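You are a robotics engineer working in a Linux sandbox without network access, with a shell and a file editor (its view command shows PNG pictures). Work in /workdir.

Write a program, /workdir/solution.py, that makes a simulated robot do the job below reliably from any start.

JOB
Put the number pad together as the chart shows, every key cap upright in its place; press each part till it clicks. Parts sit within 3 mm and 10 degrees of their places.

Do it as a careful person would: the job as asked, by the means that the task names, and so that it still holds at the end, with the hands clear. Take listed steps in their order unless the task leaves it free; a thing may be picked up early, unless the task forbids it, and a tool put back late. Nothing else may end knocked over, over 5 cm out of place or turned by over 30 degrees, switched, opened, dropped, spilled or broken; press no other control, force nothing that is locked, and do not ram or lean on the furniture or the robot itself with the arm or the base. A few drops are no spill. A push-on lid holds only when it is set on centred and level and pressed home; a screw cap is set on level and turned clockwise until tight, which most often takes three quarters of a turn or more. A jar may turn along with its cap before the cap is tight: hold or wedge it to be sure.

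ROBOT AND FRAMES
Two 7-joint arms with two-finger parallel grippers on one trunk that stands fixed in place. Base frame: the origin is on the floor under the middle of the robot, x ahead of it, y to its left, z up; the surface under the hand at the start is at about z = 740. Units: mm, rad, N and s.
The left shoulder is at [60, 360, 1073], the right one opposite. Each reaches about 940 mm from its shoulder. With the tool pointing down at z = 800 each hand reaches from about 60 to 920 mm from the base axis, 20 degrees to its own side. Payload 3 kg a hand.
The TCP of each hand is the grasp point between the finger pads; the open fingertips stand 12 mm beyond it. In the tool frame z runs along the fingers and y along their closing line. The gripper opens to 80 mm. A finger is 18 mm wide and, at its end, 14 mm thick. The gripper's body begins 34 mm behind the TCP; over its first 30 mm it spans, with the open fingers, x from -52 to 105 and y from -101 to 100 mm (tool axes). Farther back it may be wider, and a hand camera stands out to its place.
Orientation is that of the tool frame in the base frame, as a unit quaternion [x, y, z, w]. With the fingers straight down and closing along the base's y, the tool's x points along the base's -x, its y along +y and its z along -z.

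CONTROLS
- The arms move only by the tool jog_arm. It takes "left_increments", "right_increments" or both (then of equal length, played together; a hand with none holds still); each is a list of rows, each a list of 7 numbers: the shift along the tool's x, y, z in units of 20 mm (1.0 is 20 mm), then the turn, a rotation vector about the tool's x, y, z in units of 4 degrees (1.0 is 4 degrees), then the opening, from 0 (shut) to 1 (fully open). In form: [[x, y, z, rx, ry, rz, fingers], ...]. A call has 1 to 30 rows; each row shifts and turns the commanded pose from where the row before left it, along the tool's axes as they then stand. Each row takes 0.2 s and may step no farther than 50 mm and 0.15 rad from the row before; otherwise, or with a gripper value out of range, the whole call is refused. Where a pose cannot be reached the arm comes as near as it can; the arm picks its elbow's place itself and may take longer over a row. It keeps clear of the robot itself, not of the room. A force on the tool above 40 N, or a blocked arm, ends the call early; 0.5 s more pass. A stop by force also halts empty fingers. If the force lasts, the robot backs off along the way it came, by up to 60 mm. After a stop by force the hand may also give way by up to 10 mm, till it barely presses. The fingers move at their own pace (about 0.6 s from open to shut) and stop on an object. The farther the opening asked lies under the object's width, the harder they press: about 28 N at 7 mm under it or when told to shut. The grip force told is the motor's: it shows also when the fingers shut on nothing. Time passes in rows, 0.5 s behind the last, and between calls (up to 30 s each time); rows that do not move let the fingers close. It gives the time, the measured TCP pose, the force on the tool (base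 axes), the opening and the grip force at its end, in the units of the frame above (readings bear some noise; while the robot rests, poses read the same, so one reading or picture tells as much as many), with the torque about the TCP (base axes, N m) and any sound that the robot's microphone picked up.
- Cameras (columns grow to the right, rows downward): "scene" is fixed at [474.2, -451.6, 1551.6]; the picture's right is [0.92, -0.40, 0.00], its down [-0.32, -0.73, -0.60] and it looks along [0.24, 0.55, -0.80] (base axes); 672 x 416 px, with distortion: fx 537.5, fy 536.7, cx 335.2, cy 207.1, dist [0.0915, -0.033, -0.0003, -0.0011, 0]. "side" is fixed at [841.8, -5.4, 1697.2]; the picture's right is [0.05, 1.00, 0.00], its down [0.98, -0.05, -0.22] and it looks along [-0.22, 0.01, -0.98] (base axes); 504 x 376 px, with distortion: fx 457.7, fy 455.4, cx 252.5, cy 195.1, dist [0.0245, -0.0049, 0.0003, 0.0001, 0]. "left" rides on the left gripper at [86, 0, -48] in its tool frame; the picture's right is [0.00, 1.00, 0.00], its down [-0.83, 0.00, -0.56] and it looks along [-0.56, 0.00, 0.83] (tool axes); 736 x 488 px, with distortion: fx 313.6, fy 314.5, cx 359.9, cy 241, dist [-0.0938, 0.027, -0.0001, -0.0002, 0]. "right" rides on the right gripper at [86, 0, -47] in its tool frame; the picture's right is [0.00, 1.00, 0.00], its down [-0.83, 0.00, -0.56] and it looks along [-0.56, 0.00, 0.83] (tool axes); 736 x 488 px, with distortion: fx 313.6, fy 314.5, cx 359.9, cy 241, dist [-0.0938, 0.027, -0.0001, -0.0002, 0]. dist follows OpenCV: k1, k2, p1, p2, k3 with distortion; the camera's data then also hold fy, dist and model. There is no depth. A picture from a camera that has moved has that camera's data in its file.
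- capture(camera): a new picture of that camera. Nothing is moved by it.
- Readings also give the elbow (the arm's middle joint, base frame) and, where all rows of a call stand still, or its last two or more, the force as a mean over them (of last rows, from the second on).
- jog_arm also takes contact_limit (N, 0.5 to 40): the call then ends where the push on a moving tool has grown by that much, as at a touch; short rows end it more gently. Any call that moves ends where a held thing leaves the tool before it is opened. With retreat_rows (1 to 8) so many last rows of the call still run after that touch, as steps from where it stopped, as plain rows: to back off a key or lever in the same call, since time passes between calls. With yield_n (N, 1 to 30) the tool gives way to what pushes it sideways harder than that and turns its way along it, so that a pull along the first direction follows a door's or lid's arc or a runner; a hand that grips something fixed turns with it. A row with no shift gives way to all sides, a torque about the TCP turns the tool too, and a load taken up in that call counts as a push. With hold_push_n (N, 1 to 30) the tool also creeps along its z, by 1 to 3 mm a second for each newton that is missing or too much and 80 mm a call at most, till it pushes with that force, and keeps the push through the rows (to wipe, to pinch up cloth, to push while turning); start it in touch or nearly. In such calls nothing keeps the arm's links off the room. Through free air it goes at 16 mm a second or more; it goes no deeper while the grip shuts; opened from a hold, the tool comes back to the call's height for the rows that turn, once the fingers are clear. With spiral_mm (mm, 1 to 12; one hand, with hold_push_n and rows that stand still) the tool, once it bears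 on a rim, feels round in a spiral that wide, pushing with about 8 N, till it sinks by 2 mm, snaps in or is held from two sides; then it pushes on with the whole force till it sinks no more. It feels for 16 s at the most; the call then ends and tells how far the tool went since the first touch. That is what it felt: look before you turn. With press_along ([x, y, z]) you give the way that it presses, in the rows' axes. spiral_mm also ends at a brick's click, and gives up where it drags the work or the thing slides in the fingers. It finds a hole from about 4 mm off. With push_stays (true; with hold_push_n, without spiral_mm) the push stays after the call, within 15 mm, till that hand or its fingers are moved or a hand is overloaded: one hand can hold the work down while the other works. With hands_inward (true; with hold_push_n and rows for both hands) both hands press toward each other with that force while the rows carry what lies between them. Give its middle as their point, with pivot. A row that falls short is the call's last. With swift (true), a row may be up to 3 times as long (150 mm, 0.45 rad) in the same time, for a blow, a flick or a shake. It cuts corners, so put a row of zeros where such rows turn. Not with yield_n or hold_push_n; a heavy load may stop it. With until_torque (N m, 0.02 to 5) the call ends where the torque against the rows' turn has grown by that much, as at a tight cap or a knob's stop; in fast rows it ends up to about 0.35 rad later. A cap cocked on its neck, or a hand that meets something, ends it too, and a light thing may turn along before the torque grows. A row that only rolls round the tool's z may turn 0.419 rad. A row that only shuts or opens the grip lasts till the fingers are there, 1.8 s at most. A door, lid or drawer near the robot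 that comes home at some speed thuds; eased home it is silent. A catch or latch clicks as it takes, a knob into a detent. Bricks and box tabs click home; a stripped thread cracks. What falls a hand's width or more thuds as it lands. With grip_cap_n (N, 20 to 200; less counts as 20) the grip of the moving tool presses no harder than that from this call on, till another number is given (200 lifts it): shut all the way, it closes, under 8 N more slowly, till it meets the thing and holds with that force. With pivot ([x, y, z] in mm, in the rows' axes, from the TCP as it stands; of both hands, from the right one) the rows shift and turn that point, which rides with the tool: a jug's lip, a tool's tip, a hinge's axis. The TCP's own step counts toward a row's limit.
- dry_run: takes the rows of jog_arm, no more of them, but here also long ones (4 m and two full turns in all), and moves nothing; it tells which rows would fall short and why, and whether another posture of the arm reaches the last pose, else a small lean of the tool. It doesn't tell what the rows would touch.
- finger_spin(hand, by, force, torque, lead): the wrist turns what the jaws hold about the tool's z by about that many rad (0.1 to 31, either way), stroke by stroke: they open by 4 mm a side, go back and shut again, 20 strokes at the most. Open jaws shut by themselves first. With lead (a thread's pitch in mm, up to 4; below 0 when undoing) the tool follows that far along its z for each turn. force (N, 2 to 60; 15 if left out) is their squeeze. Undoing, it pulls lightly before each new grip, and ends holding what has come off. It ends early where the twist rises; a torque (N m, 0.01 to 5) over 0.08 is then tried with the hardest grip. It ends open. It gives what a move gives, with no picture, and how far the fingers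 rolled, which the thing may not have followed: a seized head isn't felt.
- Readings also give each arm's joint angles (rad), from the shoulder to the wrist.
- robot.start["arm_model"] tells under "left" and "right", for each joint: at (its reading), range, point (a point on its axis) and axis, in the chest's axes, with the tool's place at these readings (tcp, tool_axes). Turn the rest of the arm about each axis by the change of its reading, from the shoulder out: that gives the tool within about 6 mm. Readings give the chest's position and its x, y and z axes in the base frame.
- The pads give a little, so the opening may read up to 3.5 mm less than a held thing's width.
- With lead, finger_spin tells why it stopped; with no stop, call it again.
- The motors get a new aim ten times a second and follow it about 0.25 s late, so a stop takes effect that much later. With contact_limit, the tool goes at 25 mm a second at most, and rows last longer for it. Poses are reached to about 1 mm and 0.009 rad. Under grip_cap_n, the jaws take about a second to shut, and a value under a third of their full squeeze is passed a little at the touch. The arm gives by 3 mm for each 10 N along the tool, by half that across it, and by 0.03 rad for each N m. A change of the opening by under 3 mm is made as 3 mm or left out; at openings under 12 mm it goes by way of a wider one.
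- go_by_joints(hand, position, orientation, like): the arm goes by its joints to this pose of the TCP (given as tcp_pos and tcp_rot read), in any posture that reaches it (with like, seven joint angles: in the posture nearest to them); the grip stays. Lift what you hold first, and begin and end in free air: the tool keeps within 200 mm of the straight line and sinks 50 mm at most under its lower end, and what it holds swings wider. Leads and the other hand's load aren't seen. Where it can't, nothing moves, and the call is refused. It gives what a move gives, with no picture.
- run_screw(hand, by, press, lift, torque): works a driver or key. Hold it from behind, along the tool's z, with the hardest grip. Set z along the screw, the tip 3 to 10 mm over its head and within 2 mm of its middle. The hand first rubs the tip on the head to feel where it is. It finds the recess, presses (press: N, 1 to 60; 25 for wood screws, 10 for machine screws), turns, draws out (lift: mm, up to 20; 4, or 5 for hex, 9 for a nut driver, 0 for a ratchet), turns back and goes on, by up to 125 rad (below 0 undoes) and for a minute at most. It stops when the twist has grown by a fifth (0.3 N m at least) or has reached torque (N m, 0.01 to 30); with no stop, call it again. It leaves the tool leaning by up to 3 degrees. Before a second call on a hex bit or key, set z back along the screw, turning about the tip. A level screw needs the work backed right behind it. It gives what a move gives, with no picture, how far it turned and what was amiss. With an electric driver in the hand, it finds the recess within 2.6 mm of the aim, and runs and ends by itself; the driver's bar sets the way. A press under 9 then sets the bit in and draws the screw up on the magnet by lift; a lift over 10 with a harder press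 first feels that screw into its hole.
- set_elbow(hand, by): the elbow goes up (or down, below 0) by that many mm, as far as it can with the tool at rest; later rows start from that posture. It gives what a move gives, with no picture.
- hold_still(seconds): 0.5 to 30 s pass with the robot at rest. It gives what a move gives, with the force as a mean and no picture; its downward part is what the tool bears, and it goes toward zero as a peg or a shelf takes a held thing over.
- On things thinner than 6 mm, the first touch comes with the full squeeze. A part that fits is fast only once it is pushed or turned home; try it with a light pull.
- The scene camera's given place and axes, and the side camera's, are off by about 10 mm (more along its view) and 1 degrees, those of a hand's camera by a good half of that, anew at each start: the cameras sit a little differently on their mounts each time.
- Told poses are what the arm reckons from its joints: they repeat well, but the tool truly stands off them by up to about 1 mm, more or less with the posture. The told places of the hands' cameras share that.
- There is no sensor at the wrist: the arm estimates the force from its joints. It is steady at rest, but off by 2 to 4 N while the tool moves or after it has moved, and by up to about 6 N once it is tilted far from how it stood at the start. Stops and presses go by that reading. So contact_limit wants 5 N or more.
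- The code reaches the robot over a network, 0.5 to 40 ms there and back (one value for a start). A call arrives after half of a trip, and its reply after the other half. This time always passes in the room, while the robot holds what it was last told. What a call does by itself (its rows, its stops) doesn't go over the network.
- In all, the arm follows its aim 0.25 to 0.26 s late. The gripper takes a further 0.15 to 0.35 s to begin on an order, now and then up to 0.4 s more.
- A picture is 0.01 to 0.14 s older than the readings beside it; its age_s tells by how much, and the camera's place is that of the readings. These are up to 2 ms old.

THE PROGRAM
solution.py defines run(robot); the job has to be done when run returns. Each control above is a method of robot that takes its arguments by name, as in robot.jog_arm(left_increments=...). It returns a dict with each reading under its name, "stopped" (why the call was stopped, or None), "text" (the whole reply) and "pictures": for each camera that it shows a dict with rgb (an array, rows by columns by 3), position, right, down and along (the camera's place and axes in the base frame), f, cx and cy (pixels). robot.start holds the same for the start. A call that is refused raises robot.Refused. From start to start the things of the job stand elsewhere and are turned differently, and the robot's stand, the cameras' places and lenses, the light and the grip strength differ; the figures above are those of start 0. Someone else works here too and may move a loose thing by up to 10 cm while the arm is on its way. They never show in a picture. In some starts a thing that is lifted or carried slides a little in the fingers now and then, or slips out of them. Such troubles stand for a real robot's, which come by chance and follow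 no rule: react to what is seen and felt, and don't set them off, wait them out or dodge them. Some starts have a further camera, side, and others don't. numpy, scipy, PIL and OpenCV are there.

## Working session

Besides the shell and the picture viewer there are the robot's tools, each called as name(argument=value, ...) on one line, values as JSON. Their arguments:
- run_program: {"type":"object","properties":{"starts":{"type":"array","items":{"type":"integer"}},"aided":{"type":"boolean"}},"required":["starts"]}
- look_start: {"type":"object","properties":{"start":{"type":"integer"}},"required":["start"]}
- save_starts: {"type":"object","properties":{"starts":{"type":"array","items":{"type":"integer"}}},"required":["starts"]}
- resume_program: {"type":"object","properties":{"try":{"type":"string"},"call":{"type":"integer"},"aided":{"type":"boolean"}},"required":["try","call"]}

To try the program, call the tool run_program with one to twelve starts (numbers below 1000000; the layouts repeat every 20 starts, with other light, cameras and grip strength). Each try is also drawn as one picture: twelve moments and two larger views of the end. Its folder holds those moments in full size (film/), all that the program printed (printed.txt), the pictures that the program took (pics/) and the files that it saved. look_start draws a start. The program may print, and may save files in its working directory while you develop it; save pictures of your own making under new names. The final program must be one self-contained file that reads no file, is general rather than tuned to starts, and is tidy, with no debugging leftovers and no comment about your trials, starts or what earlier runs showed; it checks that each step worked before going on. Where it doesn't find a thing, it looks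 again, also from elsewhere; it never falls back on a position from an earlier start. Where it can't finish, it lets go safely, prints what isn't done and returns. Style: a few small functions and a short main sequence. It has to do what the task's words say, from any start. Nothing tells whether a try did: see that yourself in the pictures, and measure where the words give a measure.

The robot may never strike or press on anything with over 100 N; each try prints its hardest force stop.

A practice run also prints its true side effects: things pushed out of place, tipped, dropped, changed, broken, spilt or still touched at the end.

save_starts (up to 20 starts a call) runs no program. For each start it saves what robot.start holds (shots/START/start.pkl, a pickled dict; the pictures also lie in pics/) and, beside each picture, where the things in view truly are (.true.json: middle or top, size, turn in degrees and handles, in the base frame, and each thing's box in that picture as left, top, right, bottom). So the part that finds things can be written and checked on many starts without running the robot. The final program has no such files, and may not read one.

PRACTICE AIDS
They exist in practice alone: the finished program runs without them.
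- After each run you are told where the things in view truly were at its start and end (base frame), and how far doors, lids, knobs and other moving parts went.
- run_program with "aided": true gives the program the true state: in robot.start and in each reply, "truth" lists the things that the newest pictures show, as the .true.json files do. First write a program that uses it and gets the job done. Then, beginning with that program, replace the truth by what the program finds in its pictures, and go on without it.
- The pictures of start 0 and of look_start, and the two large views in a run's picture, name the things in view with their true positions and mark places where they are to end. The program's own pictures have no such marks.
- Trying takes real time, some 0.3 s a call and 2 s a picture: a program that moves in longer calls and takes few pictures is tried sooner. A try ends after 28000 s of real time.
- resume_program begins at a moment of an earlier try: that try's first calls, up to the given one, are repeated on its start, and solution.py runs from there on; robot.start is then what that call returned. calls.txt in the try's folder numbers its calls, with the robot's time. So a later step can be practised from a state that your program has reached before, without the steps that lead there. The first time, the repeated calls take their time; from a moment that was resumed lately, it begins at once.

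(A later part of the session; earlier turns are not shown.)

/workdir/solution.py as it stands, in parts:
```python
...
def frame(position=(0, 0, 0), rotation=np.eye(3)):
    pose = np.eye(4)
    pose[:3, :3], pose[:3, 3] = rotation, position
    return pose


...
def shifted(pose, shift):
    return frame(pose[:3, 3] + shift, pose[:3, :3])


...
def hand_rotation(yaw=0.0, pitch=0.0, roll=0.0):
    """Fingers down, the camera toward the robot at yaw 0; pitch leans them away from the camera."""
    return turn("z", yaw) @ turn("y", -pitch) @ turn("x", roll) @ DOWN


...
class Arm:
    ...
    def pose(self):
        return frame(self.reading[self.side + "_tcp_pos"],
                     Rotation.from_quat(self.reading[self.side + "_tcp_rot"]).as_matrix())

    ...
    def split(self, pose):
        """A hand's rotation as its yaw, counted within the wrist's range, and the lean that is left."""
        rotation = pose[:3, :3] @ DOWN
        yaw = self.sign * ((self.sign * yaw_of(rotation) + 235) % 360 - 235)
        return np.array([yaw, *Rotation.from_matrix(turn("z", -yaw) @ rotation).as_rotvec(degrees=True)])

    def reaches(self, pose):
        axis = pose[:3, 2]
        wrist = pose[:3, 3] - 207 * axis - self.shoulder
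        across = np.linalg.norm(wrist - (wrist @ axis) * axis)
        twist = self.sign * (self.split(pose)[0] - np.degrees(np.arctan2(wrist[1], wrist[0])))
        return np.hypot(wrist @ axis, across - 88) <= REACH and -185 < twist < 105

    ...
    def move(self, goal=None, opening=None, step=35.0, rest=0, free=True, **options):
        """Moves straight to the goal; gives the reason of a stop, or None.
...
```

View /workdir/v/a.png

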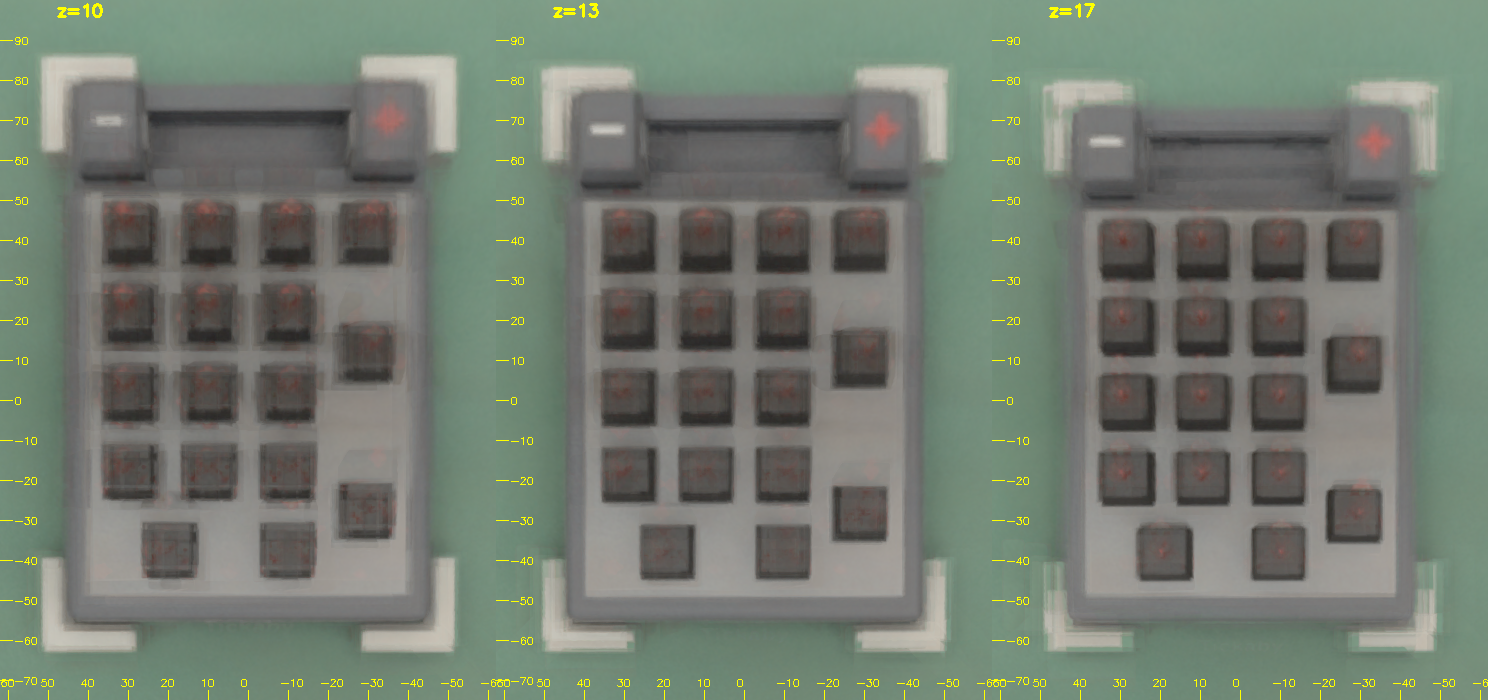

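```bash
cd /workdir && cat src/[a-y]_*.py > solution.py && cat >> solution.py <<'EOF'
def J(arm): return np.array(arm.reading[arm.side+'_joint angles'])
def run(robot):
    arm = Arm(robot, 'right'); arm.opening = 0
    print([k for k in arm.reading if 'right' in k], robot.start.get('arm_model',{}).get('right'))
    arm.move(arm.rest); print(J(arm), arm.pose[:3,3])
    like = J(arm); like[3] = 0.9; like[1] -= 0.4
    goal = shifted(arm.pose, [-12, -6, 15])
    try:
        arm.reading = robot.go_by_joints(hand='right', position=list(map(float,goal[:3,3])), orientation=list(map(float,Rotation.from_matrix(goal[:3,:3]).as_quat())), like=list(map(float,like)))
    except robot.Refused as e: print('refused', e)
    print(J(arm), arm.pose[:3,3], goal[:3,3], arm.reading['time_s'], arm.reading['text'].split('\n')[-4:])
    arm.aim = arm.pose
    arm.move(arm.rest); print(J(arm), arm.pose[:3,3])
    for side in ('right','left'):
        a = arm if side=='right' else Arm(robot,'left')
        a.move(rest=1)
        for y, yaw in ((100,-180),(0,-180),(200,-180),(100,-150),(100,-120),(100,-90),(200,0)):
            base = frame([635, y*a.sign, 830], hand_rotation(yaw*a.sign))
            goal = frame([635, y*a.sign, 800], hand_rotation(yaw*a.sign, -45))
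            a.move(base, 30); t=a.reading['time_s']; j0=J(a)
            a.move(goal, rest=1)
            print(side, y, yaw, a.reaches(goal), j0, J(a), np.round(a.pose[:3,3]-goal[:3,3],1), a.reading[side+'_elbow'][2], round(a.reading['time_s']-t,1), a.reading[side+'_force'], [l[:100] for l in a.reading['text'].split('\n') if 'reach' in l], a.reading['stopped'])
            if y==100 and yaw in(-180,-90): robot.capture(camera='scene')
            a.move(base)
        a.move(a.rest)
EOF
```

```text
(no output)
```

resume_program(try="017_start1", call=143)

```text
start 1: the program ran to its end; ended at 275 s after 53 calls; force stops 0; side effects: none; picture: runs/019_start1/film.png
truly, at the start (base frame, mm): penlight cell middle [849.0, 135.0, 757.0], turned -90.0 degrees; cell cover middle [849.0, -135.0, 755.0], turned -86.0 degrees; key cap middle [672.0, 168.0, 755.0], turned -92.0 degrees; key cap middle [789.0, -157.0, 755.0], turned -68.0 degrees; key cap middle [674.0, 222.0, 755.0], turned -68.0 degrees; key cap middle [787.0, 226.0, 755.0], turned -85.0 degrees; key cap middle [728.0, 113.0, 755.0], turned -89.0 degrees; key cap middle [734.0, -100.0, 755.0], turned 6.0 degrees; key cap middle [673.0, 110.0, 755.0], turned -101.0 degrees; key cap middle [729.0, 227.0, 755.0], turned -82.0 degrees; key cap middle [730.0, 169.0, 755.0], turned -112.0 degrees; key cap middle [729.0, -216.0, 755.0], turned -10.0 degrees; key cap middle [673.0, -216.0, 755.0], turned -75.0 degrees; key cap middle [790.0, -215.0, 755.0], turned -108.0 degrees; key cap middle [731.0, -157.0, 755.0], turned -74.0 degrees; wide key cap middle [790.0, 111.0, 755.0], turned -109.0 degrees
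truly, at the end (base frame, mm): cell cover middle [796.0, 5.0, 765.0], turned -90.0 degrees; key cap middle [671.0, 168.0, 755.0], turned -92.0 degrees; key cap middle [789.0, -157.0, 755.0], turned -68.0 degrees; key cap middle [673.0, 222.0, 755.0], turned -69.0 degrees; key cap middle [787.0, 226.0, 755.0], turned -85.0 degrees; key cap middle [728.0, 113.0, 755.0], turned -89.0 degrees; key cap middle [733.0, -100.0, 755.0], turned 6.0 degrees; key cap middle [673.0, 110.0, 755.0], turned -101.0 degrees; key cap middle [729.0, 227.0, 755.0], turned -82.0 degrees; key cap middle [730.0, 169.0, 755.0], turned -112.0 degrees; key cap middle [728.0, -216.0, 755.0], turned -10.0 degrees; key cap middle [672.0, -216.0, 755.0], turned -75.0 degrees; key cap middle [790.0, -215.0, 755.0], turned -108.0 degrees; key cap middle [730.0, -157.0, 755.0], turned -74.0 degrees; wide key cap middle [789.0, 111.0, 755.0], turned -109.0 degrees; key cap middle [671.0, -156.0, 755.0], turned -105.0 degrees
 angles: [0.122, 1.175, 0.592, 0.995, -0.585, 0.927, -0.876]', 'right_elbow: [369.8, -274.8, 1132.1]', 'chest position: [0.0, -0.0, 1072.8]', 'chest axes: [[1.0, 0.0, 0.0], [0.0, 1.0, 0.0], [0.0, 0.0, 1.0]]']
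[-0.41 -0.2   0.45  2.53  0.12  0.8  -0.05] [ 501.8 -339.6  981. ]
right 100 -180 True [-0.21  0.74  0.69  1.85 -0.66  0.79 -2.31] [ 0.2   0.63  0.22  2.   -2.17  0.44 -0.74] [ 0.7 -0.2  0.6] 1281.0 2.1 [1.4, -1.3, -1.1] [] None
right 0 -180 True [ 0.03  0.83  0.62  1.65 -0.61  0.86 -2.24] [ 0.54  0.71  0.02  1.83 -1.85  0.41 -0.86] [0.3 0.9 0.2] 1257.9 2.1 [1.1, -1.7, -1.8] [] None
right 200 -180 True [-0.32  0.61  0.59  2.02 -0.53  0.67 -2.52] [ 0.15  0.56  0.1   2.07 -2.48  0.34 -0.51] [0.2 0.7 0.4] 1296.0 2.3 [1.2, -0.4, -0.8] [] None
right 100 -150 True [ 0.04  0.64  0.4   1.89 -0.37  0.7  -1.95] [ 0.7   0.65 -0.21  1.97 -1.39  0.56 -0.82] [-0.3  0.2  0.9] 1277.0 2.1 [1.9, -1.4, -0.3] [] None
right 100 -120 True [ 0.14  0.61  0.3   1.89 -0.27  0.67 -1.5 ] [ 0.7   0.74 -0.12  1.78 -0.93  0.95 -0.81] [-0.6  0.2  0.9] 1252.1 2.1 [0.8, -0.6, -0.1] [] None
right 100 -90 True [ 0.25  0.59  0.18  1.89 -0.15  0.67 -1.05] [ 0.68  0.9  -0.1   1.45 -0.57  1.33 -0.68] [0.8 0.  0.4] 1204.1 2.1 [0.1, 0.0, -1.2] [] None
right 200 0 True [ 0.39  0.52 -0.12  2.04  0.1   0.6   0.2 ] [ 0.24  1.04 -0.03  1.15  0.18  1.72  0.16] [-0.9 -0.1 -0.1] 1163.2 2.1 [-0.2, 1.2, -1.5] [] None
left 100 -180 True [ 0.08  0.62  0.36  1.89 -0.33  0.69 -2.51] [ 1.41  1.18 -1.12  2.13 -0.74 -0.5  -1.34] [-0.7 -0.6  1. ] 1160.9 2.4 [-1.5, 1.6, 0.2] [] None
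left 0 -180 True [ 0.2   0.76  0.42  1.67 -0.41  0.8  -2.34] [ 1.04  0.82 -0.57  1.8  -1.68  0.1  -0.74] [ 0.1 -0.7 -0.2] 1238.0 2.2 [-0.6, 0.9, -1.1] [] None
left 200 -180 True [-0.14  0.55  0.41  2.03 -0.36  0.63 -2.62] [-0.23  0.62  0.47  2.11 -2.42  0.47 -0.75] [0.7 0.4 0.4] 1287.9 2.8 [-0.6, 2.1, -0.8] [] None
left 100 -150 True [-0.15  0.7   0.61  1.87 -0.57  0.74 -1.83] [ 0.41  0.64  0.11  1.97 -1.54  0.7  -0.8 ] [-0.2 -0.2 -0.1] 1277.0 2.1 [-1.1, 3.0, -1.7] [] None
left 100 -120 True [-0.04  0.65  0.48  1.88 -0.45  0.71 -1.38] [ 0.51  0.74  0.1   1.76 -1.05  1.04 -0.75] [ 0.4 -0.3 -0.5] 1249.1 2.2 [-2.2, 3.0, 0.6] [] None
left 100 -90 True [ 0.07  0.62  0.37  1.89 -0.34  0.69 -0.93] [ 0.54  0.91  0.09  1.43 -0.7   1.4  -0.61] [-0.5 -0.1 -0.1] 1203.0 2.1 [-0.3, 3.1, -1.0] [] None
left 200 0 True [ 0.21  0.51  0.06  2.05 -0.05  0.58  0.3 ] [0.14 1.05 0.11 1.13 0.07 1.74 0.22] [0.  1.3 0. ] 1158.1 2.1 [1.7, -0.3, -0.3] [] None
```

```bash
cd /workdir; ls; ls src dev runs; wc -l src/*.py; cat build.sh
```

```text
build.sh
dev
pics
runs
shots
solution.py
src
start0
tools_m.py
v
dev:
ba.py
ba2.py
base0.py
base1.py
cal2_left.pkl
cal2_right.pkl
cal_left.pkl
cal_right.pkl
lib.py
m0_left.pkl
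m0_right.pkl
t1.py
t10.py
t11.py
t12.py
t13.py
t14.py
t15.py
t16.py
t17.py
t2.py
t3.py
t4.py
t5.py
t6.py
t7.py
t8.py
t9.py
tr.sh

runs:
002_start13
003_start0
004_start0
005_start0
006_start0
007_start0
008_start0
009_start0
010_start0
011_start0
012_start0
013_start0
014_start1
014_start2
014_start3
014_start4
014_start5
014_start6
015_start1
015_start2
016_start1
017_start1
017_start3
017_start4
017_start5
017_start6
017_start7
018_start1
019_start1

src:
a_geometry.py
b_vision.py
c_arm.py
d_setup.py
e_bench.py
f_handling.py
y_dev.py
z_run.py
  271 src/a_geometry.py
  296 src/b_vision.py
  138 src/c_arm.py
   84 src/d_setup.py
   62 src/e_bench.py
  230 src/f_handling.py
   29 src/y_dev.py
   50 src/z_run.py
 1160 total
#!/bin/bash
cd /workdir; cat src/[a-z]_*.py > solution.py; python -c "import ast;ast.parse(open('solution.py').read())"
```

```bash
cd /workdir; cat src/a_geometry.py src/b_vision.py
```

```text
"""Puts a number pad together: cell, cell cover, then the key caps as the chart shows them."""
from dataclasses import dataclass
from itertools import product

import cv2
import numpy as np
from scipy import ndimage
from scipy.optimize import least_squares, linear_sum_assignment
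from scipy.spatial.transform import Rotation

# Sizes of the pad and its parts in mm. Heights count from the mat. The pad's frame lies under the
# middle of the key field, with x toward the cell bay and y to the left.
PITCH = 19.05
STEM_Z = 23.1                       # where the red of a stem appears to be
STEM_TOP = 24.2
CAP_SEAT_Z = 22.2                   # underside of a cap that is home
CAP_HEIGHT = 10.0
BAY_X = 66.6
PAD_MIDDLE_X = 11.0
PAD_SIZE = (154.0, 108.0, 33.0)     # with its corner brackets and its caps
CHART_PITCH = 37.0

# The key places as (row, column) of their stems, with the rows and columns that the cap spans.
SEATS = {(r, c): (1, 1) for r in range(4) for c in range(3)}
SEATS.update({(0, 3): (1, 1), (1.5, 3): (2, 1), (3.5, 3): (2, 1), (4, 0.5): (1, 2), (4, 2): (1, 1)})

# The hand, in the tool's frame.
TIP = 12.1
FINGER_WIDTH = 18.0
FINGER_THICK = 14.0
CAMERA_AT = np.array([86.0, 0.0, -47.5])
CAMERA_AXES = np.array([[0.0, -0.829, -0.559], [1.0, 0.0, 0.0], [0.0, -0.559, 0.829]])
DOWN = np.diag([-1.0, 1.0, -1.0])
UP = np.array([0.0, 0.0, 1.0])


# ---------------------------------------------------------------- geometry

def turn(axis, degrees):
    return Rotation.from_euler(axis, degrees, degrees=True).as_matrix()


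def frame(position=(0, 0, 0), rotation=np.eye(3)):
    pose = np.eye(4)
    pose[:3, :3], pose[:3, 3] = rotation, position
    return pose


def level(position, yaw=0.0):
    return frame(position, turn("z", yaw))


def shifted(pose, shift):
    return frame(pose[:3, 3] + shift, pose[:3, :3])


def nudged(pose, step):
    """The pose moved by a shift and a rotation vector, both in its own axes."""
    return pose @ frame(step[:3], Rotation.from_rotvec(step[3:]).as_matrix())


def carry(pose, points):
    return np.asarray(points, float) @ pose[:3, :3].T + pose[:3, 3]


def yaw_of(pose):
    return np.degrees(np.arctan2(pose[1, 0], pose[0, 0]))


def apart(a, b):
    """Level distance between two poses."""
    return float(np.linalg.norm(a[:2, 3] - b[:2, 3]))


def stem_point(seat, z=STEM_Z):
    return np.array([(2 - seat[0]) * PITCH, (1.5 - seat[1]) * PITCH, z])


def rectangle(length, width, z):
    return np.array([[1, 1, 0], [-1, 1, 0], [-1, -1, 0], [1, -1, 0]]) * [length / 2, width / 2, 0] + [0, 0, z]


def room(points, boxes):
    """The least distance from the points to boxes given as (pose under the middle, size); below 0 inside."""
    distances = [(np.abs(carry(np.linalg.inv(pose), points) - size * UP / 2) - np.divide(size, 2)).max(axis=1).min()
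                 for pose, size in boxes]
    return min(distances, default=np.inf)


class Solid:
    """A convex part, spanned by two rings of corners; its frame lies under its middle."""

    def __init__(self, first, second):
        n = len(first)
        self.corners = np.vstack([first, second])
        self.size = np.ptp(self.corners, axis=0)
        self.middle = self.corners.mean(axis=0)
        self.round = n > 4
        faces = [[i, (i + 1) % n, n + i] for i in range(n)] + [[0, 1, 2], [n, n + 1, n + 2]]
        a, b, c = (self.corners[k] for k in np.transpose(faces))
        normals = np.cross(b - a, c - a)
        normals *= np.sign(np.sum(normals * (a - self.middle), axis=1))[:, None]
        self.normals = normals / np.linalg.norm(normals, axis=1)[:, None]
        self.offsets = np.sum(self.normals * a, axis=1)
        self.edges = [edge for i in range(n) for edge in (
            (i, (i + 1) % n, i, n), (n + i, n + (i + 1) % n, i, n + 1), (i, n + i, i, (i - 1) % n))]

    def edge_points(self, eye, creases):
        """Points along the edges that show from the eye, and the edges' directions there."""
        facing = self.normals @ eye > self.offsets
        points, directions = [], []
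        for i, j, one, other in self.edges:
            if facing[one] != facing[other] or (creases and facing[one] and not self.round):
                run = self.corners[j] - self.corners[i]
                length = np.linalg.norm(run)
                count = max(1, min(24, int(length / 1.2)))
                shares = np.linspace(0.1, 0.9, count) if count > 1 else [0.5]
                points += [self.corners[i] + share * run for share in shares]
                directions += [run / length] * count
        return np.array(points), np.array(directions)


def cap_solid(span):
    length, width = (18.0 + PITCH * (n - 1) for n in span)
    return Solid(rectangle(length, width, 0), rectangle(length - 3, width - 3, CAP_HEIGHT))


def cell_solid():
    angles = np.linspace(0, 2 * np.pi, 20, endpoint=False)
    ring = np.c_[7 * np.sin(angles), np.zeros(20), 7 + 7 * np.cos(angles)]
    return Solid(ring - [0, 23.3, 0], ring + [0, 25, 0])


CAPS = {span: cap_solid(span) for span in set(SEATS.values())}
CELL = cell_solid()                 # its red end lies toward -y
COVER = Solid(rectangle(27, 87.5, 0), rectangle(27, 87.5, 10.5))


@dataclass(eq=False)
class Place:
    """Where a part belongs; the pose is that of the part when home, in the pad's frame."""
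    name: str
    solid: Solid
    pose: np.ndarray
    seat: tuple = None


# The caps go on in an order that leaves the fingers room beside all but the last three.
CAP_ORDER = [(0, 3), (0, 0), (0, 2), (0, 1), (1, 2), (1, 0), (2, 0), (4, 0.5), (4, 2), (3, 0), (3, 2), (3.5, 3),
             (2, 1), (1.5, 3), (1, 1), (2, 2), (3, 1)]
PLACES = [Place("the cell", CELL, level((BAY_X, 0, 3))), Place("the cell cover", COVER, level((BAY_X, 0, 9.75)))]
PLACES += [Place(f"the cap in row {int(seat[0]) + 1}, column {int(seat[1]) + 1}", CAPS[SEATS[seat]],
                 level(stem_point(seat, CAP_SEAT_Z)), seat) for seat in CAP_ORDER]


# ---------------------------------------------------------------- pictures

class View:
    """A picture with its camera. A hand's camera is placed from the tool and corrected by the mount."""

    def __init__(self, picture, mount=np.zeros(6), tool=None, gap=None):
        self.rgb = np.asarray(picture["rgb"], np.float32)[..., :3]
        self.focal = np.array([picture["f"], picture.get("fy", picture["f"])])
        self.centre = np.array([picture["cx"], picture["cy"]])
        self.dist = np.array(picture.get("dist", [0.0] * 5), float)
        u, _, v = np.linalg.svd(np.transpose([picture["right"], picture["down"], picture["along"]]))
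        position = picture["position"] if tool is None else tool[:3, 3] + u @ v @ CAMERA_AXES.T @ CAMERA_AT
        self.told = frame(position, u @ v)
        self.pose = nudged(self.told, mount)
        self.tool = tool
        self.clear = np.ones(self.rgb.shape[:2], np.uint8)
        if tool is not None:
            self.hide_fingers(gap)

    def hide_fingers(self, gap):
        for side in (-1, 1):
            pad = [(x, side * (gap / 2 + y), z) for x in (-10, 10) for y in (-1, 15.5) for z in (-9, 13)]
            stalk = [(x, side * (gap / 2 + y), z) for x in (-11, 11)
                     for y, z in ((6, -5), (17, -5), (6, -40), (32, -40))]
            for corners in (pad, stalk):
                self.clear[self.mask(carry(self.tool, corners))] = 0

    def project(self, points, pose=None):
        pose = self.pose if pose is None else pose
        local = (np.asarray(points, float) - pose[:3, 3]) @ pose[:3, :3]
        xy = local[..., :2] / np.maximum(local[..., 2:], 1.0)
        k1, k2, p1, p2, _ = self.dist
        r2 = np.minimum(np.sum(xy ** 2, axis=-1, keepdims=True), 4.0)
        skew = 2 * xy[..., :1] * xy[..., 1:] * [p1, p2] + (r2 + 2 * xy ** 2) * [p2, p1]
        return (xy * (1 + k1 * r2 + k2 * r2 ** 2) + skew) * self.focal + self.centre

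    def straighten(self, pixels):
        """Pixels as directions (x, y, 1) in the camera's frame."""
        matrix = np.array([[self.focal[0], 0, self.centre[0]], [0, self.focal[1], self.centre[1]], [0, 0, 1]])
        xy = cv2.undistortPointsIter(np.asarray(pixels, float).reshape(-1, 1, 2), matrix, self.dist,
                                     None, None, (cv2.TERM_CRITERIA_COUNT, 20, 0)).reshape(-1, 2)
        return np.c_[xy, np.ones(len(xy))]

    def on_plane(self, pixels, z):
        rays = self.straighten(pixels) @ self.pose[:3, :3].T
        eye = self.pose[:3, 3]
        return eye + rays * ((z - eye[2]) / np.minimum(rays[:, 2], -1e-3))[:, None]

    def mask(self, points):
        """The part of the picture that a convex body with these corners covers."""
        canvas = np.zeros(self.rgb.shape[:2], np.uint8)
        hull = cv2.convexHull(np.clip(self.project(points) * 16, -1e5, 1e5).astype(np.int32))
        return cv2.fillConvexPoly(canvas, hull, 1, shift=4).astype(bool)

    def shows(self, points):
        return sample(self.clear, self.project(points), cv2.INTER_NEAREST, cv2.BORDER_CONSTANT) > 0


def sample(image, pixels, method=cv2.INTER_LINEAR, border=cv2.BORDER_REPLICATE):
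    pixels = np.asarray(pixels, np.float32)
    grid = pixels if pixels.ndim == 3 else pixels[None]
    values = cv2.remap(image, grid[..., 0], grid[..., 1], method, borderMode=border)
    return values if pixels.ndim == 3 else values[0]


def blobs(mask, least):
    """The connected patches of a mask that have at least so many pixels, largest first."""
    _, labels, stats, _ = cv2.connectedComponentsWithStats(mask.astype(np.uint8), connectivity=4)
    areas = stats[1:, cv2.CC_STAT_AREA]
    return [labels == i + 1 for i in np.argsort(-areas) if areas[i] >= least]


def pixels_of(mask):
    return np.argwhere(mask)[:, ::-1].astype(float)


def edge_offsets(view, image, points, directions, span):
    """For each edge point: its pixel, the edge's normal, and how far along it the picture's edge lies."""
    pixels = view.project(points)
    along = view.project(points + 0.5 * directions) - pixels
    normals = along[:, ::-1] * [1, -1] / (np.linalg.norm(along, axis=1)[:, None] + 1e-9)
    steps = np.arange(-span - 1.75, span + 2, 0.5)
    profile = np.atleast_3d(sample(image, pixels[:, None] + steps[None, :, None] * normals[:, None]))
    slope = np.linalg.norm(profile[:, 3:] - profile[:, :-3], axis=2)
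    steps = steps[3:] - 0.75
    peak = 2 + np.argmax((slope * np.exp(-0.5 * (steps / span) ** 2))[:, 2:-2], axis=1)
    rows = np.arange(len(points))
    before, top, after = (slope[rows, peak + k] for k in (-2, 0, 2))
    between = np.clip(0.5 * (after - before) / np.maximum(2 * top - before - after, 1e-3), -1, 1)
    return pixels, normals, steps[peak] + between, top


def fit_edges(view, image, solid, pose, free, spans=(5, 3, 2, 2), creases=False):
    """Moves a solid along its free axes (indices into a nudge) till its edges lie on the picture's.

    Returns the pose and the share of the visible edge points that the picture confirms."""
    units = np.eye(6)[list(free)] * [1, 1, 1, 0.1, 0.1, 0.1]
    share = 0.0
    for span in spans:
        local, directions = solid.edge_points(carry(np.linalg.inv(pose), view.pose[:3, 3]), creases)
        seen = view.shows(carry(pose, local))
        if seen.sum() < 12:
            return pose, 0.0
        local, directions = local[seen], directions[seen] @ pose[:3, :3].T
        pixels, normals, offsets, strength = edge_offsets(view, image, carry(pose, local), directions, span)
        slopes = np.transpose([np.sum((view.project(carry(nudged(pose, 0.1 * unit), local)) - pixels)
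                                      * normals, axis=1) * 10 for unit in units])
        trust = np.clip(strength / 10 - 0.3, 0, 1)
        misfit = offsets
        for scale in (span, span / 2, max(span / 4, 0.4), max(span / 6, 0.4)):
            weighted = slopes * (trust / (1 + (misfit / scale) ** 2))[:, None]
            step = np.linalg.solve(weighted.T @ slopes + 0.5 * np.eye(len(units)), weighted.T @ offsets)
            misfit = offsets - slopes @ step
        pose = nudged(pose, step @ units)
        share = float(np.mean((np.abs(misfit) < 0.8) & (trust > 0.2)))
    return pose, share


# ---------------------------------------------------------------- finding the mat and the pad

def green_mask(view):
    smooth = cv2.GaussianBlur(view.rgb, (0, 0), 1.0)
    green = (smooth[..., 1] - np.maximum(smooth[..., 0], smooth[..., 2])) / (smooth[..., 1] + 10)
    sure = green > 0.1
    return green > 0.5 * np.median(green[sure]) if sure.sum() > 500 else np.zeros_like(sure)


def off_mat(view, green):
    """How far each pixel's colour is from the mat's, whatever the shade."""
    colour = np.median(view.rgb[green], axis=0) if green.any() else np.ones(3, np.float32)
    colour /= np.linalg.norm(colour)
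    return np.linalg.norm(view.rgb - (view.rgb @ colour)[..., None] * colour, axis=2)


def islands(green, least):
    """The patches within the mat's outline that are not green."""
    patches = blobs(green, 2000)
    if not patches:
        return []
    hull = cv2.convexHull(pixels_of(patches[0]).astype(np.int32))
    inside = cv2.erode(cv2.fillConvexPoly(np.zeros(green.shape, np.uint8), hull, 1), np.ones((5, 5), np.uint8))
    return blobs((inside > 0) & ~green, least)


def pad_guesses(views, z):
    """Where the pad may be: the largest thing on the mat in each view, then the mat's middle."""
    things, middles = [], []
    for view in views:
        green = green_mask(view)
        for island in islands(green, 300)[:1]:
            things.append(view.on_plane(pixels_of(island)[::7], z).mean(axis=0))
        if green.any():
            middles.append(np.median(view.on_plane(pixels_of(green)[::50], z), axis=0))
    return things + middles


def red_spots(view):
    """The middles of the small red patches in a picture."""
    red, green, blue = np.moveaxis(view.rgb, 2, 0)
    redness = red - np.maximum(green, blue)
    found = (redness > 16) & (green < 0.66 * red) & (green - blue < 0.22 * red) & (view.clear > 0)
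    labels, _ = ndimage.label(found)
    spots = []
    for number, box in enumerate(ndimage.find_objects(labels), 1):
        box = tuple(slice(max(0, side.start - 2), side.stop + 2) for side in box)
        patch = labels[box] == number
        if 6 <= patch.sum() <= 700:
            weight = redness[box] * ndimage.binary_dilation(patch)
            row, column = ndimage.center_of_mass(np.maximum(weight - 0.55 * weight.max(), 0))
            spots.append((column + box[1].start, row + box[0].start))
    return np.reshape(spots, (-1, 2))


def match_stems(view, z):
    """Finds the bare pad's pattern of stems anywhere in a picture: (points on the pad, pixels) or None."""
    spots = red_spots(view)
    if len(spots) < 12:
        return None
    stems = np.array([stem_point(seat) for seat in SEATS])
    pattern = stems[:, :2] @ [1, 1j]
    seen = view.on_plane(spots, z)[:, :2] @ [1, 1j]
    anchor = stem_point((1, 1))[:2] @ [1, 1j]
    best = np.zeros(len(stems), bool), None
    for a, b in product(seen, seen):
        if 0.8 < abs(a - b) / (2 * PITCH) < 1.25:
            placed = a + (pattern - anchor) * (a - b) / (2 * PITCH)
            misses = np.abs(placed[:, None] - seen)
            if (misses.min(axis=1) < 3.5).sum() > best[0].sum():
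                best = misses.min(axis=1) < 3.5, misses.argmin(axis=1)
    hit, nearest = best
    return (stems[hit], spots[nearest[hit]]) if hit.sum() >= 15 else None


def fit_mount(sightings, pad, mat_z=None):
    """The camera's mount and the pad's pose that best explain views of the stems.

    A told pose is a little off for a whole view, so the pattern's shape counts more than its place."""
    def unpack(values):
        return values[:6], level([*values[6:8], values[8] if mat_z is None else mat_z], values[9])

    def misfit(values):
        mount, pose = unpack(values)
        errors = [view.project(carry(pose, points), nudged(view.told, mount)) - pixels
                  for view, points, pixels in sightings]
        errors = np.vstack([error - 0.9 * error.mean(axis=0) for error in errors])
        return np.concatenate([errors.ravel() / 0.3, mount / [10, 10, 10, 0.02, 0.02, 0.02]])

    result = least_squares(misfit, [*np.zeros(6), *pad[:3, 3], yaw_of(pad)], loss="soft_l1",
                           x_scale=[1, 1, 1, 0.01, 0.01, 0.01, 1, 1, 1, 1])
    return (*unpack(result.x), 0.3 * float(np.sqrt(np.mean(result.fun ** 2))))


def rough_pad(view, points, pixels, z):
    seen = view.on_plane(pixels, z)[:, :2] @ [1, 1j]
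    rotation, origin = np.polyfit(points[:, :2] @ [1, 1j], seen, 1)
    return level([origin.real, origin.imag, z - STEM_Z], np.degrees(np.angle(rotation)))


# ---------------------------------------------------------------- reading the chart and the caps

INK_SCALE = 4.0         # pixels per mm of a cap's print
KEY_MARGIN = 0.04       # between a key of the chart and the edge of its square, in squares
CHART_CELL = 60         # pixels per key of the straightened chart


def key_field_corners(view):
    """The corners of the chart's key field as camera directions, from its top left, clockwise."""
    red, green, blue = np.moveaxis(cv2.GaussianBlur(view.rgb, (0, 0), 0.7), 2, 0)
    for orange in blobs((red > 90) & (blue < 0.5 * red) & (green > 0.4 * red) & (green < 0.8 * red), 300)[:4]:
        light = (red > 0.72 * np.median(red[orange])).astype(np.uint8)
        light = cv2.morphologyEx(light, cv2.MORPH_CLOSE, np.ones((5, 5), np.uint8))
        for field in blobs(light, 5 * orange.sum()):
            field = ndimage.binary_fill_holes(field)
            if field[orange].mean() < 0.9 or not 7 < field.sum() / orange.sum() < 17:
                continue
            outline = view.straighten(pixels_of(field & ~ndimage.binary_erosion(field)))
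            corners = quadrilateral(outline[:, :2])
            if corners is not None and view.clear[field].all():
                rays = np.c_[corners, np.ones(4)]
                rays = rays if np.linalg.det(rays[:3]) > 0 else rays[::-1]
                heights = rays @ view.pose[2, :3] / np.linalg.norm(rays, axis=1)
                return np.roll(rays, -np.argmax(heights + np.roll(heights, -1)), axis=0)
    return None


def quadrilateral(outline):
    """The four corners of an outline with four straight sides, or None."""
    hull = cv2.convexHull(outline.astype(np.float32))
    rough = cv2.approxPolyDP(hull, 0.03 * cv2.arcLength(hull, True), True)[:, 0]
    if len(rough) != 4:
        return None
    lines = []
    for a, b in zip(rough, np.roll(rough, -1, axis=0)):
        local = (outline - a) @ [1, 1j] / ((b - a) @ [1, 1j])
        side = outline[(np.abs(local.real - 0.5) < 0.42) & (np.abs(local.imag) < 0.04)]
        if len(side) < 20:
            return None
        dx, dy, x, y = cv2.fitLine(side.astype(np.float32), cv2.DIST_L1, 0, 1e-4, 1e-4).ravel()
        lines.append(np.cross([x, y, 1], [x + dx, y + dy, 1]))
    crossings = np.cross(lines, np.roll(lines, 1, axis=0))
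    return crossings[:, :2] / crossings[:, 2:]


def ink_of(red):
    """The darkness of the print on a key's face, from 0 to 1."""
    paper = cv2.GaussianBlur(cv2.morphologyEx(red, cv2.MORPH_CLOSE, np.ones((19, 19), np.uint8)), (0, 0), 3)
    return np.clip((1 - red / np.maximum(paper, 1) - 0.1) / 0.7, 0, 1)


def read_chart(view):
    """The print that the chart shows for each seat and a box behind the chart's face; None if not in view."""
    corners = key_field_corners(view)
    if corners is None:
        return None
    square = np.float32([2, 2.5] + np.array([[-1, -1], [1, -1], [1, 1], [-1, 1]]) * (np.array([2, 2.5]) - KEY_MARGIN))
    mapping = cv2.getPerspectiveTransform(square, corners[:, :2].astype(np.float32))
    prints = {}
    for (row, column), (rows, columns) in SEATS.items():
        u, v = np.meshgrid(*(middle + 0.5 + np.arange(-half, half + 1) / CHART_CELL for middle, half in (
            (column, int((columns / 2 - 0.09) * CHART_CELL)), (row, int((rows / 2 - 0.09) * CHART_CELL)))))
        rays = np.dstack([u, v, np.ones_like(u)]) @ mapping.T
        pixels = view.project(carry(view.pose, 100 * rays / rays[..., 2:]))
        prints[row, column] = ink_of(sample(view.rgb[..., 0], pixels, cv2.INTER_CUBIC))
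    if any(ink.max() < 0.3 for ink in prints.values()):
        return None
    _, rotation, position = cv2.solvePnP(np.c_[square - (2, 2.5), np.zeros(4)] * CHART_PITCH, corners[:, :2].copy(),
                                         np.eye(3), None, flags=cv2.SOLVEPNP_IPPE)
    return prints, (view.pose @ frame(position.ravel(), cv2.Rodrigues(rotation)[0]), (1000, 500, 200))


def cap_print(view, solid, pose):
    """The print on a cap's top, with the cap's +x upward."""
    half = ((solid.size[:2] / 2 - 2.3) * INK_SCALE).astype(int)
    x, y = np.meshgrid(*(np.arange(h, -h - 1, -1) / INK_SCALE for h in half), indexing="ij")
    pixels = view.project(carry(pose, np.dstack([x, y, np.full_like(x, CAP_HEIGHT)])))
    return ink_of(sample(view.rgb[..., 0], pixels, cv2.INTER_CUBIC))


def likeness(ink, model):
    """How well a cap's print agrees with one of the chart's, over small changes of size and place."""
    ink = cv2.GaussianBlur(ink, (0, 0), 0.8)
    size = np.add(ink.shape[::-1], 6)
    shifts = np.arange(-3, 4) ** 2
    best = 0.0
    for scale in (0.95, 1.0, 1.05, 1.1, 1.15):
        offset = (size - 1) / 2 - scale * np.subtract(model.shape[::-1], 1) / 2
        sized = cv2.warpAffine(model, np.c_[scale * np.eye(2), offset], tuple(size))
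        scores = cv2.matchTemplate(cv2.GaussianBlur(sized, (0, 0), 0.8), ink, cv2.TM_CCORR_NORMED)
        best = max(best, float((scores - 0.004 * (shifts + shifts[:, None])).max()))
    return best


def readings_of(ink, pose, pad, prints):
    """For each seat that the cap would fit: how badly its print fits, and its pose with the print upright.

    Where a print looks alike both ways up, the way that needs less turning is taken."""
    readings = {}
    for quarters in range(4):
        turned, upright = np.rot90(ink, -quarters).copy(), pose @ level((0, 0, 0), 90 * quarters)
        span = tuple(1 + int(side > 20 * INK_SCALE) for side in turned.shape)
        for seat in (seat for seat in SEATS if SEATS[seat] == span):
            misfit = 1 - likeness(turned, prints[seat]) + 0.03 * (1 - upright[:3, 0] @ pad[:3, 0])
            if seat not in readings or misfit < readings[seat][0]:
                readings[seat] = misfit, upright
    return readings


# ---------------------------------------------------------------- finding loose parts

@dataclass(eq=False)
class Sighting:
    solid: Solid
    pose: np.ndarray
    sharpness: float
    readings: dict = None


def outline_of(view, solid, pose):
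    return cv2.convexHull(view.project(carry(pose, solid.corners)).astype(np.float32))


def lay_over(view, solid, patch, poses):
    """Shifts each pose level so that its outline is centred on the patch; the best and its overlap."""
    hull = cv2.convexHull(pixels_of(patch).astype(np.float32))
    middle = pixels_of(patch).mean(axis=0)
    best = None, 0.0
    for pose in poses:
        z = carry(pose, solid.middle)[2]
        aim = view.on_plane([middle], z)[0]
        pose = shifted(pose, aim - carry(pose, solid.middle))
        moments = cv2.moments(outline_of(view, solid, pose))
        if moments["m00"] < 1:
            continue
        pose = shifted(pose, aim - view.on_plane([[moments["m10"] / moments["m00"],
                                                   moments["m01"] / moments["m00"]]], z)[0])
        outline = outline_of(view, solid, pose)
        both = cv2.intersectConvexConvex(hull, outline)[0]
        overlap = both / (cv2.contourArea(hull) + cv2.contourArea(outline) - both)
        if overlap > best[1]:
            best = pose, overlap
    return best


def point_red_end(view, pose):
    """The cell's pose, turned round if its red end lies toward +y."""
    ends = sample(view.rgb, view.project(carry(pose, [[0, -19, 9], [0, 19, 9]])))
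    redness = ends[:, 0] - ends[:, 2]
    return pose if redness[0] > redness[1] else pose @ level((0, 0, 0), 180)


def fit_on_mat(view, solid, pose, spans=(7, 4, 2, 2)):
    image = view.rgb if solid in (CELL, COVER) else off_mat(view, green_mask(view))
    return fit_edges(view, image, solid, pose, (0, 1, 5), spans)


def find_parts(view, pad, prints):
    """The parts that stand upright and in full view on the mat."""
    whole = cv2.erode(view.clear, np.ones((7, 7), np.uint8), borderValue=0)
    found = []
    for patch in islands(green_mask(view), 150):
        if patch.sum() > 40000 or not whole[patch].all():
            continue
        fits = [(*lay_over(view, solid, patch, [level(pad[:3, 3], yaw) for yaw in range(0, 180, 10)]), solid)
                for solid in (CAPS[1, 1], CAPS[2, 1], CELL, COVER)]
        pose, overlap, solid = max(fits, key=lambda fit: fit[1])
        pose, share = fit_on_mat(view, solid, pose) if overlap > 0.7 else (pose, 0)
        if share > 0.6:
            ray = view.pose[:3, 3] - pose[:3, 3]
            sighting = Sighting(solid, pose, view.focal[0] * ray[2] / (ray @ ray))
            if solid is CELL:
                sighting.pose = point_red_end(view, pose)
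            elif solid is not COVER:
                sighting.readings = readings_of(cap_print(view, solid, pose), pose, pad, prints)
            found.append(sighting)
    return found


def track_pad(view, pad, near, seats, boxes):
    """The pad's pose, set right by the bare stems in plain view; those near the given point count most."""
    spots = red_spots(view)
    shifts, weights = [], []
    for seat in seats if len(spots) else []:
        stem = carry(pad, stem_point(seat))
        foot = stem - 2 * UP
        sight = foot + np.linspace(0, 0.6, 60)[:, None] * (view.pose[:3, 3] - foot)
        misses = view.on_plane(spots, stem[2]) - stem
        miss = misses[np.argmin(np.linalg.norm(misses, axis=1))]
        if np.linalg.norm(miss) < 4 and view.shows([stem])[0] and room(sight, boxes) > 0.5:
            shifts.append(miss)
            weights.append(1 / (1 + (np.linalg.norm(stem[:2] - near[:2]) / 20) ** 2))
            say("   stem", NAMES[seat], miss[:2], round(weights[-1], 2)) if weights[-1] > 0.4 else None  # dev
    return shifted(pad, np.average(shifts, axis=0, weights=weights)) if shifts else None
```

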